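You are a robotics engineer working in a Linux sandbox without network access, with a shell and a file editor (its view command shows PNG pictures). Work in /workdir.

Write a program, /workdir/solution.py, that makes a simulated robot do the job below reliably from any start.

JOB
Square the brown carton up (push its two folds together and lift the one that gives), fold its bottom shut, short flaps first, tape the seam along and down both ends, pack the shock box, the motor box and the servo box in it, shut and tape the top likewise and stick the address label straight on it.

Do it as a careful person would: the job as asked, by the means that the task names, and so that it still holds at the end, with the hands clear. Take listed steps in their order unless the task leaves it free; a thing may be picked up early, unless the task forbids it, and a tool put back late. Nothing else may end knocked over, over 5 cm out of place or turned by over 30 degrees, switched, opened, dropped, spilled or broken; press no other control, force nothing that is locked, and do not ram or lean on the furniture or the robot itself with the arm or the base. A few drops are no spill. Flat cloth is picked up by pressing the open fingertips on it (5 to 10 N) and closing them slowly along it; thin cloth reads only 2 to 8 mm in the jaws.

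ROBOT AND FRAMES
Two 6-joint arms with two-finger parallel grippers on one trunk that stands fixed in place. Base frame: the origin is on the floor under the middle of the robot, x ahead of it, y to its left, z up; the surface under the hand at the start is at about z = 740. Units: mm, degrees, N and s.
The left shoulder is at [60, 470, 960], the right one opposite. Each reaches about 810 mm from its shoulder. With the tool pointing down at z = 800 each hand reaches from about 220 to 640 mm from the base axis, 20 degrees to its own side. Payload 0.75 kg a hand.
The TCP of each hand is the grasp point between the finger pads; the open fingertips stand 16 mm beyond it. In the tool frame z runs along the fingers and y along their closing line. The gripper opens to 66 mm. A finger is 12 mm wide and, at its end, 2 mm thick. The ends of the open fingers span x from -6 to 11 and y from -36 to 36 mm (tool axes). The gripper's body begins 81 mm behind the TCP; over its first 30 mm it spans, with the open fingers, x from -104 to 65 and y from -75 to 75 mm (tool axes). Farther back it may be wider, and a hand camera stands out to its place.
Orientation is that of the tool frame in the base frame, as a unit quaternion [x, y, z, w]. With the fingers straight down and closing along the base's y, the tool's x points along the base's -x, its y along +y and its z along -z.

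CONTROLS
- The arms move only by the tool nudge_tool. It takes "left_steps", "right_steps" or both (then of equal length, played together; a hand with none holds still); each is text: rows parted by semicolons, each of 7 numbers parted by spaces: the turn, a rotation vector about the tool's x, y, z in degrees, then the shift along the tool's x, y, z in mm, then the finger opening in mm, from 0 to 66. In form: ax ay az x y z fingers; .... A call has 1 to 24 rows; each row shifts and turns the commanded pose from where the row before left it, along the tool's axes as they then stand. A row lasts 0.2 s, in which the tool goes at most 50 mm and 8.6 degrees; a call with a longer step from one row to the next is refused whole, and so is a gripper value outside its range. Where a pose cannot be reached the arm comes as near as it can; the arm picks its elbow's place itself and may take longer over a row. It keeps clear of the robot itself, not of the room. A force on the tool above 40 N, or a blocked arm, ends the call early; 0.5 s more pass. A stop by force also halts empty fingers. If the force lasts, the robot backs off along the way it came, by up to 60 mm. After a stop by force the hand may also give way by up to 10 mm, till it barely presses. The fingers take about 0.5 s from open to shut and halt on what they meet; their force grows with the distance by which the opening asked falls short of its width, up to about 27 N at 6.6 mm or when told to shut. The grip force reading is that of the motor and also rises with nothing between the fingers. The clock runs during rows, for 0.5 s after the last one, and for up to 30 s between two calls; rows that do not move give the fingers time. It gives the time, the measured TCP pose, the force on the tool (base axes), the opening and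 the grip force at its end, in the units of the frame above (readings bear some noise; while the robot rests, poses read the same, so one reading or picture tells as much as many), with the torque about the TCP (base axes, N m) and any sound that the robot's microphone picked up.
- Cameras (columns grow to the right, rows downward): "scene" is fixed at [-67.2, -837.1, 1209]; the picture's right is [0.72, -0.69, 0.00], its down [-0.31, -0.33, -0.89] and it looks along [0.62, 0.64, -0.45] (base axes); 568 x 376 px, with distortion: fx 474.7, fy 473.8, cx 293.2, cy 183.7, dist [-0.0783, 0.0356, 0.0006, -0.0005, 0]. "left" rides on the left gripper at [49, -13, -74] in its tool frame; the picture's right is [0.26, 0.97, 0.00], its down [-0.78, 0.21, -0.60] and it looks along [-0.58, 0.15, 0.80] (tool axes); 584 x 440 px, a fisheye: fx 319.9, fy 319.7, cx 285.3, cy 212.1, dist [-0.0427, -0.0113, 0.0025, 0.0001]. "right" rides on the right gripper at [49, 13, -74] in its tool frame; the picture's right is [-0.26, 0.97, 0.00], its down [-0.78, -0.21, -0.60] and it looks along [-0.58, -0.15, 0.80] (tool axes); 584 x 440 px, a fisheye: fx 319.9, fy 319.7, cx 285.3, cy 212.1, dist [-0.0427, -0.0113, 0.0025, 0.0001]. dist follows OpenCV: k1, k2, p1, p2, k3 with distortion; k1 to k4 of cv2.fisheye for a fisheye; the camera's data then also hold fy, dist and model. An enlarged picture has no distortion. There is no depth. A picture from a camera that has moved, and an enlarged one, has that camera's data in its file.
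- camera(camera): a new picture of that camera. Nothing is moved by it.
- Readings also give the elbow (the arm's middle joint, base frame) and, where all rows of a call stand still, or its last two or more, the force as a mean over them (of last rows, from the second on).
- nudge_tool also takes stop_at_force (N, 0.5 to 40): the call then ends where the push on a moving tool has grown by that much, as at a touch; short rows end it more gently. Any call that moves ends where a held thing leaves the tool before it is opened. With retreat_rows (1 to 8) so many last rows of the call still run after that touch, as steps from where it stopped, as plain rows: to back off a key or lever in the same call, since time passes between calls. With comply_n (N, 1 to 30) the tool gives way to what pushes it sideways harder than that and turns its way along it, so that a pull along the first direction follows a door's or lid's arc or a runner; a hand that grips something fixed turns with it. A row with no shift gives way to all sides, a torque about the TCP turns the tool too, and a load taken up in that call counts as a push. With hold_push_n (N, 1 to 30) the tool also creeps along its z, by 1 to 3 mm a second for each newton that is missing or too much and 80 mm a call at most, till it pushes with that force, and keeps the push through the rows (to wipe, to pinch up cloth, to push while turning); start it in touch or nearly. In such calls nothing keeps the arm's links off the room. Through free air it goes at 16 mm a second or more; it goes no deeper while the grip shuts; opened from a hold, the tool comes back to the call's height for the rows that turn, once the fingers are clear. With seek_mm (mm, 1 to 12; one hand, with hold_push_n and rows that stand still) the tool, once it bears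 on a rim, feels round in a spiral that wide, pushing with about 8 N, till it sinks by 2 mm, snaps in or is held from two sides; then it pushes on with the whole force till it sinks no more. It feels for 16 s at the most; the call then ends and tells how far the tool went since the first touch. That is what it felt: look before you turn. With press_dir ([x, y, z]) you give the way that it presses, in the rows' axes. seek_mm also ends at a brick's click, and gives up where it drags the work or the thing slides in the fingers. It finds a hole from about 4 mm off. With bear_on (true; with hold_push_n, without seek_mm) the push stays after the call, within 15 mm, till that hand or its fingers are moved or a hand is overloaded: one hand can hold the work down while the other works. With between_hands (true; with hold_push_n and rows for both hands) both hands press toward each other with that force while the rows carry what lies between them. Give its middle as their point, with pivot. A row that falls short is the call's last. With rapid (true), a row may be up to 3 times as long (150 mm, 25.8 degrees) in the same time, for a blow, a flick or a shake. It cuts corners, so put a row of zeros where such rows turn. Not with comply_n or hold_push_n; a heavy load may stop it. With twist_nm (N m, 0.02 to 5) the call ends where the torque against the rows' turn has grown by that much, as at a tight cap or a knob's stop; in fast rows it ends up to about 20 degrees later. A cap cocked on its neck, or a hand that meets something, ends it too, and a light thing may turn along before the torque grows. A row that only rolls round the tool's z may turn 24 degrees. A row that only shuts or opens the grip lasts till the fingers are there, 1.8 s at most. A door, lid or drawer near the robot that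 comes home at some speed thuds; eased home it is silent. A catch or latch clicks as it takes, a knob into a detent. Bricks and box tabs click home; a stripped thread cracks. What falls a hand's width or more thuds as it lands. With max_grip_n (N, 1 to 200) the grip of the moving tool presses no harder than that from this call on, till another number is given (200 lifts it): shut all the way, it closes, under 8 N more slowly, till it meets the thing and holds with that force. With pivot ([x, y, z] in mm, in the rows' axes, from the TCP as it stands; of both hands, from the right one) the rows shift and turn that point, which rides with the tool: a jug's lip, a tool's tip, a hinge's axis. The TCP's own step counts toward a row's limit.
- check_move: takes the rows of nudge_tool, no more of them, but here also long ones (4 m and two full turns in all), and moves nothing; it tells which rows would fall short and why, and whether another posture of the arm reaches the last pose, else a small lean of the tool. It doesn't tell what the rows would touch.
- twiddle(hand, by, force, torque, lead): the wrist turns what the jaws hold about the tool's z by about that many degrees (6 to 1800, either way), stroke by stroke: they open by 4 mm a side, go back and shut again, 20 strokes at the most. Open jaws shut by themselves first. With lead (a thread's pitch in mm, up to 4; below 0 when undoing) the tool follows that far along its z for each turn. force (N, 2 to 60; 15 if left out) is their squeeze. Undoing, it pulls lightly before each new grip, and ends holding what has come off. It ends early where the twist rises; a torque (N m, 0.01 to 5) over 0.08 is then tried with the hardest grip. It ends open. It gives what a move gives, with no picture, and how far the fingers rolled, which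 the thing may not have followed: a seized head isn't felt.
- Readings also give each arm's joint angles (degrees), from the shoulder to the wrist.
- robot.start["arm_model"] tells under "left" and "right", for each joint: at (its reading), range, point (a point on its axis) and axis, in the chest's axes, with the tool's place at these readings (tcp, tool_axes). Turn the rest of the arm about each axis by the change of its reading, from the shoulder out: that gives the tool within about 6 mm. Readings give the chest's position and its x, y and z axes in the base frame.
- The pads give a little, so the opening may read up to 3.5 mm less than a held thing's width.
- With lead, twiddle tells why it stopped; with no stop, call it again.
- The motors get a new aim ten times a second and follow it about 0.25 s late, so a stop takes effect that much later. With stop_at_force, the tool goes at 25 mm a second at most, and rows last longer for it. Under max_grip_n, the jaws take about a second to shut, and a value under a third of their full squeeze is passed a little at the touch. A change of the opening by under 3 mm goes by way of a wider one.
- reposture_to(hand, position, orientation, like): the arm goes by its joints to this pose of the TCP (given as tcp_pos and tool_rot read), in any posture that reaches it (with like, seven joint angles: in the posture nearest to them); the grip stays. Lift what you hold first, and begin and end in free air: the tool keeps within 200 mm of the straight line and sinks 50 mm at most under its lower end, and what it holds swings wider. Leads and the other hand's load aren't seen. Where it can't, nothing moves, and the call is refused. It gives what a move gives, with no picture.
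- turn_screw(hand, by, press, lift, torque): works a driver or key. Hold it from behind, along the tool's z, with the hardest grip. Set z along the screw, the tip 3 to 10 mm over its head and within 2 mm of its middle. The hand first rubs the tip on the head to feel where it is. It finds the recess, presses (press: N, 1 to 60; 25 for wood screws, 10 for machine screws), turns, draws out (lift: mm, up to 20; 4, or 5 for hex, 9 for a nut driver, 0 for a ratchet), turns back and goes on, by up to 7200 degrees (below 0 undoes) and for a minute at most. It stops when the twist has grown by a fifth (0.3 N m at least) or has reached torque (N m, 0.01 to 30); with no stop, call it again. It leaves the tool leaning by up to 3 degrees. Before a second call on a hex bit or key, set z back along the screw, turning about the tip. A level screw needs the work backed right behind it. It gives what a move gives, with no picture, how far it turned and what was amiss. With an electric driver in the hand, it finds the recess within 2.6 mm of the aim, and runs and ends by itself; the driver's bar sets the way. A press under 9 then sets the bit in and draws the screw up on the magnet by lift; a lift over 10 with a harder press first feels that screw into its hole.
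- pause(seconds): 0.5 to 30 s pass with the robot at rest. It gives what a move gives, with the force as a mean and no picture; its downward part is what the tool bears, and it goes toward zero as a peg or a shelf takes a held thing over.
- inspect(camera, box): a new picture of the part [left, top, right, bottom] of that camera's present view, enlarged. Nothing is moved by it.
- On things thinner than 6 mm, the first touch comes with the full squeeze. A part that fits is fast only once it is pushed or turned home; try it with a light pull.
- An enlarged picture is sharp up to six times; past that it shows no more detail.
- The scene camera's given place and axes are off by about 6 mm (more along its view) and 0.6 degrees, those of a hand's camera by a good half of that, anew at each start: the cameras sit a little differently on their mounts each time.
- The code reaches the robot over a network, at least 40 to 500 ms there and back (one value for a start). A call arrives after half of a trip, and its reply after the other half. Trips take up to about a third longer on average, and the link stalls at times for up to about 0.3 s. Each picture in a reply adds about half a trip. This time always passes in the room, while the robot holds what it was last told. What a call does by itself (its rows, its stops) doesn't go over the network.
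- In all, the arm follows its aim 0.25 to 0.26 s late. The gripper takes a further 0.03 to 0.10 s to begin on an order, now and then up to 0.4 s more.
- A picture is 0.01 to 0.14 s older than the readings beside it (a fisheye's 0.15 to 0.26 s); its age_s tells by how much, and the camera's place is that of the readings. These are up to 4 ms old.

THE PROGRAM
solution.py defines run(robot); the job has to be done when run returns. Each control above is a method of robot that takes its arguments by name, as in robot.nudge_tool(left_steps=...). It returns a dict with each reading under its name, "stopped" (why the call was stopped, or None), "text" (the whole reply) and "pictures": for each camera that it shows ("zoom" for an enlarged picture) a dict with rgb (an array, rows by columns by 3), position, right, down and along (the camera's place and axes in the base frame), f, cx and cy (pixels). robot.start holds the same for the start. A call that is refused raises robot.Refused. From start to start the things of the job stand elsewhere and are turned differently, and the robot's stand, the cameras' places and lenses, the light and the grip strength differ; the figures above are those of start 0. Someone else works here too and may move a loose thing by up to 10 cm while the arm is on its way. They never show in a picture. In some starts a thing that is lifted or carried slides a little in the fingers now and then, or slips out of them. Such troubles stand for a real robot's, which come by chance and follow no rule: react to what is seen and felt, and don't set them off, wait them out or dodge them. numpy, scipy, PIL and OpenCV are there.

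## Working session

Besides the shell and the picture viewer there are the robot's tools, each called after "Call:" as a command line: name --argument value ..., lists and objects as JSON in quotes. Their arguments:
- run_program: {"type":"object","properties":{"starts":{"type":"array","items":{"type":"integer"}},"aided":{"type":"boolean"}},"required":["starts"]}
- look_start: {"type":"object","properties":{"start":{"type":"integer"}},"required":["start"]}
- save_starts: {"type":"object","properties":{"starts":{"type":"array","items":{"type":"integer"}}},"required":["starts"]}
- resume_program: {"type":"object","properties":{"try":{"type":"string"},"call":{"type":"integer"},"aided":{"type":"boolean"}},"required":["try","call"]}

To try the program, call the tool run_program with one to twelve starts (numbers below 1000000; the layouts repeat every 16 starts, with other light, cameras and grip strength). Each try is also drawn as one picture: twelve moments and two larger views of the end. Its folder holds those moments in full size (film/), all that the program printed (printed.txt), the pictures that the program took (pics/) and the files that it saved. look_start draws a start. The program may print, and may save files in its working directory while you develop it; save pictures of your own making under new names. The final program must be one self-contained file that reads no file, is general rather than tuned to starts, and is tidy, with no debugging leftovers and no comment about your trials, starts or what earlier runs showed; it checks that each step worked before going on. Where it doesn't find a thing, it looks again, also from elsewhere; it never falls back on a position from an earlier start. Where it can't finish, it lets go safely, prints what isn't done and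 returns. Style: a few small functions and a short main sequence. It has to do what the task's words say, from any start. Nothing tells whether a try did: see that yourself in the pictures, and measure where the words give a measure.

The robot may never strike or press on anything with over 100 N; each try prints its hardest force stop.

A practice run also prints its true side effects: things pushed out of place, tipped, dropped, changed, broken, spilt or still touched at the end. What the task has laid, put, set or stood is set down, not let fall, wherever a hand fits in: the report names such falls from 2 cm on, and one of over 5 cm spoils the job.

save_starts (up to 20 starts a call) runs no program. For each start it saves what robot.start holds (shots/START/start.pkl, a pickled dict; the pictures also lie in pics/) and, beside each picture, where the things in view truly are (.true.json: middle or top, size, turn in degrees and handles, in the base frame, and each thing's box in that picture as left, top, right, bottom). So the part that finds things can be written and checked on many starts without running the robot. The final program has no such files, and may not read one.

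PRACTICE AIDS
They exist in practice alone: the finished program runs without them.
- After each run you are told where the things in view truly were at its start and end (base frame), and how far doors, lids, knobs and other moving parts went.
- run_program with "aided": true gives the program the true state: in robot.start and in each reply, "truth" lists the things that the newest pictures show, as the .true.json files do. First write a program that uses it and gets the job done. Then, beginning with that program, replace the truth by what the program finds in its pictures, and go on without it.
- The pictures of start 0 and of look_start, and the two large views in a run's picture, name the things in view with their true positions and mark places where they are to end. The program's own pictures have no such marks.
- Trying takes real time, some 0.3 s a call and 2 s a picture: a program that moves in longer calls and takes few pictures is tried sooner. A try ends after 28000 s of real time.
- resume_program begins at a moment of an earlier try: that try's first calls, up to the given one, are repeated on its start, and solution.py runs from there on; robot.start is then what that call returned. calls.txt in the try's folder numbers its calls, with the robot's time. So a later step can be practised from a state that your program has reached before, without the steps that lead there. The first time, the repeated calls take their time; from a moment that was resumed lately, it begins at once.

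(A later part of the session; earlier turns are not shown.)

```bash
cd /workdir && ls -la . src tools && cat src/core.py
```

```text
.:
total 56
drwxr-xr-x  9 agent agent  4096 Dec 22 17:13 .
drwxr-xr-x 22 root  root   4096 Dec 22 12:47 ..
drwxr-xr-x  2 agent agent  4096 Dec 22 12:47 pics
drwxr-xr-x 67 agent agent  4096 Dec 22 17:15 runs
drwxr-xr-x 18 agent agent  4096 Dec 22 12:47 shots
-rw-r--r--  1 agent agent 16439 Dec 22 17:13 solution.py
drwxr-xr-x  2 agent agent  4096 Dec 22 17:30 src
drwxr-xr-x  3 agent agent  4096 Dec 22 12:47 start0
drwxr-xr-x  2 agent agent  4096 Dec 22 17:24 tmp
drwxr-xr-x  2 agent agent  4096 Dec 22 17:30 tools

src:
total 148
drwxr-xr-x 2 agent agent  4096 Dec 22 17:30 .
drwxr-xr-x 9 agent agent  4096 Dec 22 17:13 ..
-rw-r--r-- 1 agent agent 12194 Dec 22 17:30 core.py
-rw-r--r-- 1 agent agent  3517 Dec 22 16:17 dbg.py
-rw-r--r-- 1 agent agent  1223 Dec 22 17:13 e1.py
-rw-r--r-- 1 agent agent  1838 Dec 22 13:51 e1_025.py
-rw-r--r-- 1 agent agent  2235 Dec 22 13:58 e1_026.py
-rw-r--r-- 1 agent agent   565 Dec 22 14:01 e1_027.py
-rw-r--r-- 1 agent agent  1790 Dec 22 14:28 e1_031.py
-rw-r--r-- 1 agent agent  2180 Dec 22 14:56 e1_033.py
-rw-r--r-- 1 agent agent  1246 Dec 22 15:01 e1_034.py
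-rw-r--r-- 1 agent agent  1676 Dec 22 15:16 e1_037.py
-rw-r--r-- 1 agent agent  1915 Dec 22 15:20 e1_038.py
-rw-r--r-- 1 agent agent  1805 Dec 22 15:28 e1_039.py
-rw-r--r-- 1 agent agent  1403 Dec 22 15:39 e1_041.py
-rw-r--r-- 1 agent agent  1881 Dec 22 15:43 e1_042.py
-rw-r--r-- 1 agent agent  1464 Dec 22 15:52 e1_043.py
-rw-r--r-- 1 agent agent  6352 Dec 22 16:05 e1_044.py
-rw-r--r-- 1 agent agent  6453 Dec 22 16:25 e1_046.py
-rw-r--r-- 1 agent agent  5289 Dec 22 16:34 e1_047.py
-rw-r--r-- 1 agent agent  4639 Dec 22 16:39 e1_048.py
-rw-r--r-- 1 agent agent  5274 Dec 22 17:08 e1_050.py
-rw-r--r-- 1 agent agent  1456 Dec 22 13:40 e_sq.py
-rw-r--r-- 1 agent agent  9307 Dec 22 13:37 lib0.py
-rw-r--r-- 1 agent agent 12071 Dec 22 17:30 vision.py
-rw-r--r-- 1 agent agent  3817 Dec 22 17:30 vision_0.py

tools:
total 92
drwxr-xr-x 2 agent agent 4096 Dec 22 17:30 .
drwxr-xr-x 9 agent agent 4096 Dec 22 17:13 ..
-rw-r--r-- 1 agent agent 1754 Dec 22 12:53 cam0.py
-rw-r--r-- 1 agent agent 2364 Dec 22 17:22 cam1.py
-rw-r--r-- 1 agent agent 2501 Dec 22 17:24 cam2.py
-rw-r--r-- 1 agent agent 2064 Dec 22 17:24 cam3.py
-rw-r--r-- 1 agent agent 2774 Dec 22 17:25 cam4.py
-rw-r--r-- 1 agent agent 3096 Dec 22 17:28 cam5.py
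-rw-r--r-- 1 agent agent 1268 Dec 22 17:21 chroma.py
-rw-r--r-- 1 agent agent 1952 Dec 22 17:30 data.py
-rw-r--r-- 1 agent agent 4040 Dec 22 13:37 dry.py
-rw-r--r-- 1 agent agent  117 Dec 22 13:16 gam.py
-rw-r--r-- 1 agent agent  542 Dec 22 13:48 jerr.py
-rwxr-xr-x 1 agent agent  305 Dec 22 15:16 last.sh
-rw-r--r-- 1 agent agent 5654 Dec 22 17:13 mk.py
-rw-r--r-- 1 agent agent  616 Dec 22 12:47 mont.py
-rw-r--r-- 1 agent agent 1374 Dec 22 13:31 ortho.py
-rw-r--r-- 1 agent agent 1021 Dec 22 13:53 seam.py
-rw-r--r-- 1 agent agent  978 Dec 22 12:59 stiff.py
-rw-r--r-- 1 agent agent 1262 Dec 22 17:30 t1.py
-rw-r--r-- 1 agent agent 1138 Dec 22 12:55 top.py
-rw-r--r-- 1 agent agent 1525 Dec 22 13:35 top2.py
import cv2
import numpy as np
from scipy.optimize import least_squares
from scipy.spatial.transform import Rotation

X, Y, Z = np.eye(3)
TABLE = 740.0


class Failed(Exception):
    """A step of the job could not be done."""


# ---------------------------------------------------------------- geometry

def sin(deg):
    return np.sin(np.radians(deg))


def cos(deg):
    return np.cos(np.radians(deg))


def unit(v):
    return np.asarray(v, float) / np.linalg.norm(v)


def heading(v):
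    return np.degrees(np.arctan2(v[1], v[0]))


def wrap(deg, period=360):
    return (deg + period / 2) % period - period / 2


def turn(axis, deg=1.0):
    return Rotation.from_rotvec(np.asarray(axis, float) * deg, degrees=True).as_matrix()


def rotvec(R):
    return Rotation.from_matrix(R).as_rotvec(degrees=True)


def axes(z, x):
    """The orientation with its z along z and its x as near to x as can be."""
    z = unit(z)
    y = unit(np.cross(z, x))
    return np.column_stack([np.cross(y, z), y, z])


def pointing(azimuth, tilt=0.0, roll=0.0):
    """Fingers raised by tilt from straight down toward azimuth; without roll the camera is below."""
    return turn(Z, azimuth) @ turn(Y, 180 - tilt) @ turn(Z, roll)


class Pose:
    """A place p with axes R. For a hand, p lies between the fingertips and gap is their opening."""

    def __init__(self, p=(0, 0, 0), R=np.eye(3), gap=None):
        self.p, self.R, self.gap = np.array(p, float), R, gap

    def __matmul__(self, other):
        return Pose(self.at(other.p), self.R @ other.R, other.gap)

    def __add__(self, shift):
        return Pose(self.p + shift, self.R, self.gap)

    def at(self, points):
        return np.asarray(points, float) @ self.R.T + self.p

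    def inverse(self):
        return Pose(-self.p @ self.R, self.R.T)

    def opened(self, gap):
        return Pose(self.p, self.R, gap)

    def toward(self, other, part):
        R = self.R @ turn(rotvec(self.R.T @ other.R), part)
        return Pose(self.p + (other.p - self.p) * part, R, other.gap)

    def rows_to(self, other, speed, spin):
        return max(np.linalg.norm(other.p - self.p) / speed, np.linalg.norm(rotvec(self.R.T @ other.R)) / spin)

    @property
    def yaw(self):
        return heading(self.R[:, 0])


def placed(x, y, yaw, z=TABLE):
    return Pose((x, y, z), turn(Z, yaw))


# ---------------------------------------------------------------- arms

class Arm:
    """One arm's kinematics, and the commands that make up for its soft joints."""

    UPPER, FORE, HAND = np.array([59.55, 0, 300]), 300.0, np.array([3, 0, 216.0])
    TIP = np.array([3, 0, 16.0])
    FLANGE = np.column_stack([-Z, Y, X])
    LIMITS = np.array([[-175, -104, 30, -165, -105, -175], [175, 70, 178, 165, 126, 175]])
    STIFFNESS = np.array([1.1, 6.0, 4.0, 1.2, 1.1, 0.2])    # N m per degree

    def __init__(self, name, side):
        self.name = name
        self.shoulder = np.array([60, -470 * side, 960.0])
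        self.signs = np.array([side, 1, 1, side, 1, side])
        self.drag = np.zeros(6)
        self.push = np.zeros(3)
        self.point = np.zeros(3)    # where the push acts, in the hand's axes
        self.offsets = np.zeros(6)    # true joint angles less their readings
        self.mount = Pose()    # where the camera truly sits, seen from where it is said to
        self.goal = self.sent = self.tcp = self.pose = self.joints = self.angles = self.force = None

    def forward(self, joints):
        q = joints * self.signs
        upper = turn(Z, q[0]) @ turn(Y, q[1])
        fore = upper @ turn(Y, q[2] - 90)
        R = fore @ Rotation.from_euler("XYX", q[3:], degrees=True).as_matrix() @ self.FLANGE
        return Pose(self.shoulder + upper @ self.UPPER + fore[:, 0] * self.FORE + R @ self.HAND, R)

    def correction(self, angles):
        """Takes a pose on the hand from where it is read, at these joint readings, to where it is."""
        return self.forward(angles + self.offsets) @ self.forward(angles).inverse()

    def wrist(self, pose):
        return pose.at(-self.HAND) - self.shoulder

    def stretch(self, pose):
        return np.linalg.norm(self.wrist(pose))

    def postures(self, pose):
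        """The two sets of joint angles that reach pose."""
        w, upper = self.wrist(pose), np.linalg.norm(self.UPPER)
        d = min(np.linalg.norm(w), upper + self.FORE - 0.01)
        bend = np.degrees(np.arccos((d * d - upper ** 2 - self.FORE ** 2) / (2 * upper * self.FORE)))
        rise = np.degrees(np.arcsin(unit(w)[2]) + np.arcsin(self.FORE * sin(bend) / d))
        crook = np.degrees(np.arcsin(self.UPPER[0] / upper))
        arm = [heading(w), 90 - rise - crook, bend + crook]
        fore = turn(Z, arm[0]) @ turn(Y, bend - rise)
        a, b, c = Rotation.from_matrix(fore.T @ pose.R @ self.FLANGE.T).as_euler("XYX", degrees=True)
        return [np.r_[arm, a, b, c] * self.signs, np.r_[arm, wrap(a + 180), -b, wrap(c + 180)] * self.signs]

    def follow(self, pose, joints):
        """The joint angles for pose that continue from joints."""
        return min((joints + wrap(q - joints) for q in self.postures(pose)), key=lambda q: abs(q - joints).max())

    def margin(self, joints):
        low, high = self.LIMITS + self.offsets
        return min((joints - low).min(), (high - joints).min())

    def room(self, path, joints):
        """How far the joints stay from their ends along path, starting from joints."""
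        least = self.margin(joints)
        for a, b in zip(path, path[1:]):
            for part in (0.25, 0.5, 0.75, 1):
                joints = self.follow(a.toward(b, part), joints)
                least = min(least, self.margin(joints))
        return least

    def ease(self, path):
        """How many degrees path stays from the joints' ends and from a straight wrist."""
        bent = min(self.postures(pose)[0][4] for pose in path)
        return min(bent / 2 + 4, max(self.room(path, q) for q in self.postures(path[0])))

    def easiest(self, paths):
        """The first of paths that is easy, or else the least hard."""
        return max(paths, key=lambda path: min(self.ease(path), 14))

    def way_to(self, path):
        """Poses that lead to path[0] by turning the joints evenly, without the hand dipping on the way."""
        start = self.joints
        end = max(self.postures(path[0]), key=lambda q: min(self.room(path, q), 6) - abs(q - start).max() / 1000)
        count = 1 + int(max(abs(end - start).max() / 7, np.linalg.norm(path[0].p - self.goal.p) / 33))
        way = []
        for part in np.arange(1, count) / count:
            q = start + (end - start) * part
            for _ in range(3):
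                pose = self.forward(q)
                dip = self.goal.toward(path[0], part).p[2] - pose.p[2]
                q[:3] = self.postures(pose + Z * max(dip, 0) * 0.7)[0][:3]
            way.append(self.forward(q).opened(path[0].gap))
        return way + [path[0]]

    def command(self, pose, push):
        """What to send so that the hand comes to pose against sag and friction, pushing with push."""
        q = self.follow(pose, self.joints)
        self.drag = np.clip(self.drag + (q - self.joints) / 0.2, -1, 1)
        self.joints, self.goal, self.push = q, pose, push
        out = np.hypot(*self.wrist(pose)[:2]) / 400
        friction = np.array([0.15, 0.2 + 0.42 * out, 0.3, 0.18, 0.22, 0.05])
        sag = np.array([0, 0.25 + 0.67 * out, 0.35, 0, 0, 0])
        if push.any():
            here = self.forward(q).at(self.point)
            levers = np.array([self.forward(q + d).at(self.point) - here for d in np.eye(6) * np.degrees(0.001)])
            q = q + levers @ push / self.STIFFNESS
        return self.forward(q + friction * self.drag - sag - self.offsets).opened(pose.gap)

    def row(self, pose, push):
        """One row of nudge_tool."""
        to = self.command(pose, push) @ Pose(-self.TIP)
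        to = self.sent.toward(to, 1 / max(1, self.sent.rows_to(to, 49.5, 8.5)))
        step, self.sent = self.sent.inverse() @ to, to
        return " ".join(f"{v:.4f}" for v in (*rotvec(step.R), *step.p, pose.gap))

    def read(self, reply):
        self.tcp = Pose(reply[self.name + "_tcp_pos"], Rotation.from_quat(reply[self.name + "_tool_rot"]).as_matrix())
        self.angles = np.delete(reply[self.name + "_joint angles"], 2)
        self.pose = self.correction(self.angles) @ self.tcp @ Pose(self.TIP, gap=reply[self.name + "_grip_width"])
        self.force = np.array(reply[self.name + "_force"])

    def rest(self, gap):
        """Take the measured pose as the commanded one, as the robot does after a stop."""
        self.goal, self.sent = self.pose.opened(gap), self.tcp
        self.joints, self.push = self.follow(self.pose, self.angles + self.offsets), np.zeros(3)


class Rig:
    """Moves the two arms along paths of fingertip poses."""

    def __init__(self, robot):
        self.robot = robot
        self.arms = self.left, self.right = Arm("left", -1), Arm("right", 1)
        self.read(robot.pause(seconds=0.5))
        for arm in self.arms:
            arm.rest(min(arm.pose.gap, 66))
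            if not globals().get("STATE"):
                robot.reposture_to(hand=arm.name, position=arm.sent.p.tolist(), like=np.insert(arm.angles, 2, 0).tolist(),
                                   orientation=Rotation.from_matrix(arm.sent.R).as_quat().tolist())

    def read(self, reply):
        self.reply = reply
        for arm in self.arms:
            arm.read(reply)

    def move(self, paths, speed=30, spin=7, push=None, **options):
        """Play the arms' paths together, at so many mm and degrees a row. Returns why it stopped early."""
        paths = {arm: path if isinstance(path, list) else [path] for arm, path in paths.items()}
        steps = [{arm: arm.goal for arm in paths}]
        for k in range(max(map(len, paths.values()))):
            here = steps[-1]
            there = {arm: path[min(k, len(path) - 1)] for arm, path in paths.items()}
            there = {arm: to.opened(here[arm].gap) if to.gap is None else to for arm, to in there.items()}
            count = 1 + int(max(here[arm].rows_to(there[arm], speed, spin) for arm in paths))
            steps += [{arm: here[arm].toward(there[arm], (i + 1) / count) for arm in paths} for i in range(count)]
        for first in range(1, len(steps), 24):
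            rows = {arm: [] for arm in paths}
            for k, step in enumerate(steps[first:first + 24], first):
                for arm in paths:
                    change = (push or {}).get(arm, 0) - arm.push
                    change *= min(1, max(3 / (np.linalg.norm(change) + 1e-9), 1 / (len(steps) - k)))
                    rows[arm].append(arm.row(step[arm], arm.push + change))
            self.read(self.robot.nudge_tool(**{a.name + "_steps": ";".join(r) for a, r in rows.items()}, **options))
            if "out of reach" in self.reply["text"]:
                raise Failed("a hand cannot reach its place")
            if self.reply["stopped"]:
                return self.recover(paths)
        return None

    def recover(self, moved):
        """After a stop both arms go slack: an arm that was only holding something down takes its push up again."""
        why = self.reply["stopped"]
        holding = [(arm, arm.goal, arm.push) for arm in self.arms if arm not in moved and arm.push.any()]
        for arm in self.arms:
            arm.rest(arm.goal.gap)
        for arm, goal, push in holding:
            self.move({arm: [goal] * 3}, push={arm: push})
        return why

    def heard(self, sound):
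        return any(sound in line.split("heard:")[1] for line in self.reply["text"].splitlines() if "heard:" in line)

    def travel(self, paths, **options):
        """Bring each arm to the first pose of its path, in the posture from which the rest is easiest."""
        paths = {arm: path if isinstance(path, list) else [path] for arm, path in paths.items()}
        self.move({arm: arm.way_to(path) for arm, path in paths.items()}, **{"speed": 38, "spin": 7.5, **options})

    def grip(self, arm, gap, **options):
        self.move({arm: [arm.goal.opened(gap)] * 2}, push={arm: arm.push}, **options)
        return arm.pose.gap
```

```bash
cd /workdir && cat src/vision.py
```

```text
# ---------------------------------------------------------------- seeing

# Ranges of hue (degrees) and strength in the plane of log(red / green) and log(blue / green).
COLOURS = {"card": (-70, -42, 0.19, 0.68), "amber": (-72, -49, 0.6, 1.6), "red": (-22, 10, 0.55, 3),
           "purple": (35, 85, 0.25, 3), "blue": (110, 165, 0.3, 3), "green": (-175, -115, 0.27, 3)}
BOXES = {"shock box": ("blue", 120, 42, 24), "motor box": ("green", 76, 42, 42), "servo box": ("purple", 62, 46, 32)}


def morph(mask, operation, size):
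    return cv2.morphologyEx(np.uint8(mask), operation, cv2.getStructuringElement(cv2.MORPH_ELLIPSE, (size, size)))


class View:
    """A hand camera's picture, white-balanced on its greys."""

    def __init__(self, picture, arm):
        self.arm, self.angles = arm, arm.angles
        self.given = Pose(picture["position"], axes(picture["along"], picture["right"]))
        self.focus, self.middle = np.array([picture["f"], picture["fy"]]), np.array([picture["cx"], picture["cy"]])
        self.slants = np.linspace(0, 1.5, 300)
        self.radii = self.slants * np.polyval([*picture["dist"][::-1], 1], self.slants ** 2)
        self.rgb = np.ascontiguousarray(picture["rgb"], np.uint8)
        smooth = cv2.GaussianBlur(np.float32(self.rgb), (0, 0), 0.8)
        tint = np.log((smooth[..., ::2] + 4) / (smooth[..., 1:2] + 4))
        grey = (abs(tint).max(2) < 0.2) & (smooth[..., 1] > 70)
        grey[0, 0] = True
        tint -= np.median(tint[grey], 0)
        self.light = smooth.max(2) / max(np.median(smooth.max(2)[grey]), 70)
        self.hue, self.strength = heading(tint.T).T, np.linalg.norm(tint, axis=2)
        dark = morph((self.light < 0.5) & (self.strength < 0.22), cv2.MORPH_OPEN, 7)
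        self.rim = np.pad(np.zeros_like(dark[4:-4, 4:-4]), 4, constant_values=1) > 0
        self.hands = (morph(dark, cv2.MORPH_DILATE, 9) > 0) | self.rim
        self.place()

    def place(self):
        self.pose = self.arm.correction(self.angles) @ self.given @ self.arm.mount

    def mask(self, colour):
        white = (self.light > 1.22) & (self.strength < 0.3)
        if colour == "white":
            return morph(morph(white & (self.strength < 0.15), cv2.MORPH_CLOSE, 15), cv2.MORPH_OPEN, 9)
        low, high, weak, strong = COLOURS[colour]
        mask = (low < self.hue) & (self.hue < high) & (weak < self.strength) & (self.strength < strong)
        mask = morph(mask & (self.light > 0.12), cv2.MORPH_OPEN, 5 if colour == "card" else 3)
        if colour in ("blue", "green", "purple"):
            mask |= morph(mask, cv2.MORPH_DILATE, 41) & white & ((self.strength < 0.12) | (abs(self.hue + 55) > 40))
        return morph(mask, cv2.MORPH_CLOSE, 9 if colour == "card" else 5)

    def hidden(self, colour):
        """Where an outline may be cut off. The label lies on something as dark as the hands."""
        return self.rim if colour == "white" else self.hands

    def rays(self, pixels):
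        """The directions, in the camera's axes, in which pixels look."""
        off = (np.reshape(pixels, (-1, 2)) - self.middle) / self.focus
        radius = np.linalg.norm(off, axis=1, keepdims=True) + 1e-9
        slant = np.interp(radius, self.radii, self.slants)
        return np.column_stack([off / radius * np.sin(slant), np.cos(slant)])

    def pixels(self, points):
        ahead = self.pose.inverse().at(points)
        aside = np.linalg.norm(ahead[..., :2], axis=-1, keepdims=True) + 1e-9
        radius = np.interp(np.arctan2(aside, ahead[..., 2:]), self.slants, self.radii)
        return ahead[..., :2] / aside * radius * self.focus + self.middle

    def sample(self, image, points):
        """The values of image where it shows a grid of points."""
        return cv2.remap(np.float32(image), np.float32(self.pixels(points)), None, cv2.INTER_LINEAR)

    def misses(self, rays, solids):
        """By how many pixels each ray passes outside the convex solids."""
        least = np.ones(len(rays))
        for solid in solids:
            corners = (solid - self.pose.p) @ self.pose.R
            sides = np.cross(corners[:, None], corners).reshape(-1, 3)
            sides = sides[((sides @ corners.T).max(1) < 1e-3) & sides.any(1)]
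            if len(sides):
                least = np.minimum(least, (rays @ sides.T / np.linalg.norm(sides, axis=1)).max(1))
        return self.focus[0] * least + 0.5

    def outline(self, colour, solids, slack, most=250):
        """Rays along the uncovered edges of the patches of that colour which lie about the solids."""
        found = [np.zeros((0, 3))]
        for patch in cv2.findContours(self.mask(colour), cv2.RETR_EXTERNAL, cv2.CHAIN_APPROX_NONE)[0]:
            rays = self.rays(patch)
            off = self.misses(rays, solids)
            if cv2.contourArea(patch) > 80 and off.min() < 1:
                found.append(rays[(off < slack) & ~self.hidden(colour)[patch[:, 0, 1], patch[:, 0, 0]]])
        rays = np.vstack(found)
        return rays[::1 + len(rays) // most]


def soften(errors, scale):
    """Makes least squares care ever less for errors beyond scale."""
    return np.sign(errors) * np.sqrt(np.log1p((errors / scale) ** 2))


def search(views, colour, z, length, width):
    """The x, y and yaw at which a rectangle of that colour shows best at height z."""
    grid = np.stack(np.meshgrid(np.arange(120, 780, 4.0), np.arange(-850, 520, 4.0), [z]), -1)[:, :, 0]
    shown = sum(view.sample(view.mask(colour), grid) for view in views)
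    seen = sum(view.sample(view.mask(colour) | ~view.hidden(colour), grid) for view in views)
    votes = (2 * shown - seen) / (seen + 0.5)
    half = int(np.hypot(length, width) / 8) + 5
    dy, dx = 4 * np.mgrid[-half:half + 1, -half:half + 1]
    found = []
    for yaw in range(-90, 90, 6):
        out = np.maximum(abs(dx * cos(yaw) + dy * sin(yaw)) - length / 2, abs(dy * cos(yaw) - dx * sin(yaw)) - width / 2)
        score = cv2.filter2D(votes, -1, np.float32(1.6 * (out < 0) - 0.6 * (out < 16)), borderType=cv2.BORDER_CONSTANT)
        found.append((score.max(), *grid.reshape(-1, 3)[score.argmax(), :2], yaw))
    return np.array(max(found)[1:])


def fit(views, model, guess, spread, slack=30):
    """Fits the numbers of model, which gives solids by colour, to the outlines in views.

    Returns the numbers and the share of the outlines that the model then follows."""
    guess, spread = np.array(guess, float), np.array(spread, float)
    sights = [(view, colour, view.outline(colour, solids, slack)) for view in views for colour, solids in model(guess).items()]

    def errors(steps):
        solids = model(guess + steps * spread)
        return np.concatenate([view.misses(rays, solids[colour]) for view, colour, rays in sights])

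    steps = np.zeros(len(guess))
    for scale in (12, 4, 1.5):
        steps = least_squares(lambda s: np.r_[soften(errors(s), scale), s], steps, max_nfev=12).x
    left = abs(errors(steps))
    return guess + steps * spread, (left < 3).sum() / (len(left) + 20)


def matches(views):
    """For each spot that shows in two views: their numbers and the two rays."""
    finder, spots, pairs = cv2.SIFT_create(1500, contrastThreshold=0.03), [], []
    for i, view in enumerate(views):
        grey = cv2.resize(cv2.cvtColor(view.rgb, cv2.COLOR_RGB2GRAY), None, fx=2, fy=2, interpolation=cv2.INTER_CUBIC)
        points, marks = finder.detectAndCompute(grey, cv2.resize(np.uint8(~view.hands), None, fx=2, fy=2))
        if len(points) < 20:
            continue
        rays = view.rays((cv2.KeyPoint_convert(points) - 0.75) / 2)
        for j, other_rays, other_marks in spots:
            same = [a for a, b in cv2.BFMatcher().knnMatch(marks, other_marks, k=2) if a.distance < 0.7 * b.distance]
            if len(same) >= 15:
                pairs += [(i, j, rays[m.queryIdx], other_rays[m.trainIdx]) for m in same[::1 + len(same) // 60]]
        spots.append((i, rays, marks))
    if len(pairs) < 100:
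        raise Failed("too little shows to calibrate the arms")
    return map(np.array, zip(*pairs))


def calibrate(arms, views, flat):
    """Finds the joint offsets and camera mounts with which the views agree and the flat carton lies on the table."""
    first, second, first_rays, second_rays = matches(views)
    edges = [view.outline("card", flat_carton(flat)["card"], 30, 120) for view in views]
    spread = np.array([1, 0.6, 0.6, 2, 2, 3] + [0.35] * 3 + [3.5] * 3)

    def errors(steps):
        for arm, numbers in zip(arms, steps[3:].reshape(2, -1) * spread):
            arm.offsets, arm.mount = numbers[:6], Pose(numbers[9:], turn(numbers[6:9]))
        for view in views:
            view.place()
        R, p = np.array([view.pose.R for view in views]), np.array([view.pose.p for view in views])
        a, b = np.einsum("nij,nj->ni", R[first], first_rays), np.einsum("nij,nj->ni", R[second], second_rays)
        across = np.cross(p[second] - p[first], [a, b])
        apart = views[0].focus[0] * (across[0] * b).sum(1) / np.sqrt((across ** 2).sum((0, 2)) + 1)
        solids = flat_carton(flat + steps[:3] * 30)["card"]
        return np.concatenate([apart] + [view.misses(rays, solids) / 2 for view, rays in zip(views, edges)])

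    steps = np.zeros(27)
    for scale in (15, 4, 1):
        steps = least_squares(lambda s: np.r_[soften(errors(s), scale), s], steps, max_nfev=10).x
    return np.median(abs(errors(steps)))


# ---------------------------------------------------------------- the shapes of the things

def block(x, y, z):
    return np.array([(a, b, c) for a in x for b in y for c in z], float)


def drum(x, y, radius, z):
    return np.array([(x + radius * cos(a), y + radius * sin(a), c) for a in range(0, 360, 24) for c in z])


# The tape gun, from the middle of its handle: x toward its head, z up as it lies on the table.
GUN = {"red": [block((-60, 60), (-10, 10), (-16, 16)), drum(123, 26, 35, (-26, 26))], "amber": [drum(123, 26, 50.5, (-24, 24))]}
ROLLER = np.array([234.5, -32.5, 0])


def tape_gun(pose):
    return {colour: [pose.at(solid) for solid in solids] for colour, solids in GUN.items()}


def flat_carton(numbers):
    sheets = [block((-126, 126), (-178, 28), (12.3,)), block((-122.5, 122.5), (28, 176), (10,)),
              block((-50, 50), (-181, 181), (10,)), block((-126, 126), (-28, 178), (3.5,))]
    return {"card": [placed(*numbers).at(sheet) for sheet in sheets]}


def standing_carton(numbers, height):
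    """Numbers: x, y, yaw, skew, and how far the left, near, right and far upper flaps are folded in."""
    place, skew = placed(*numbers[:3]), np.eye(3) + np.outer(Y, X) * sin(numbers[3])
    solids = [block((-108, 108), (-78, 78), (0, height))]
    for k, angle in enumerate(numbers[4:]):
        out, half, z = (76, 103, 3.5) if k % 2 else (106, 72, 0)
        flap = Pose(R=turn(Z, 90 * k)) @ Pose((out, 0, height + z), turn(Y, -angle))
        solids.append(flap.at(block((0,), (-half, half), (0, 74))))
    return {"card": [place.at(solid @ skew) for solid in solids]}


def find_flat(views):
    return fit(views, flat_carton, search(views, "card", TABLE + 10, 250, 360), (30, 30, 15))


def find_gun(views):
    x, y, yaw = search(views, "red", TABLE + 38, 120, 28)
    fits = [fit(views, lambda n: tape_gun(placed(*n, TABLE + 29)), (x, y, yaw + half), (20, 20, 15)) for half in (0, 180)]
    return max(fits, key=lambda found: found[1])


def find_label(views):
    sheet = block((-57, 57), (-38, 38), (75,))
    return fit(views, lambda n: {"white": [placed(*n).at(sheet)]}, search(views, "white", TABLE + 75, 114, 76), (15, 15, 10), 12)


def find_box(views, name):
    """The x, y and yaw of a box, and the height of what it stands on."""
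    colour, length, width, height = BOXES[name]
    solid = block((-length / 2, length / 2), (-width / 2, width / 2), (0, height))
    guess = [*search(views, colour, TABLE + height * 0.8, length, width), TABLE + 3]
    fits = [fit(views, lambda n: {colour: [placed(*n).at(solid)]}, np.add(guess, (0, 0, more, 0)), (20, 20, 40, 1.5))
            for more in (0, 60, -60)]
    return max(fits, key=lambda found: found[1])
```

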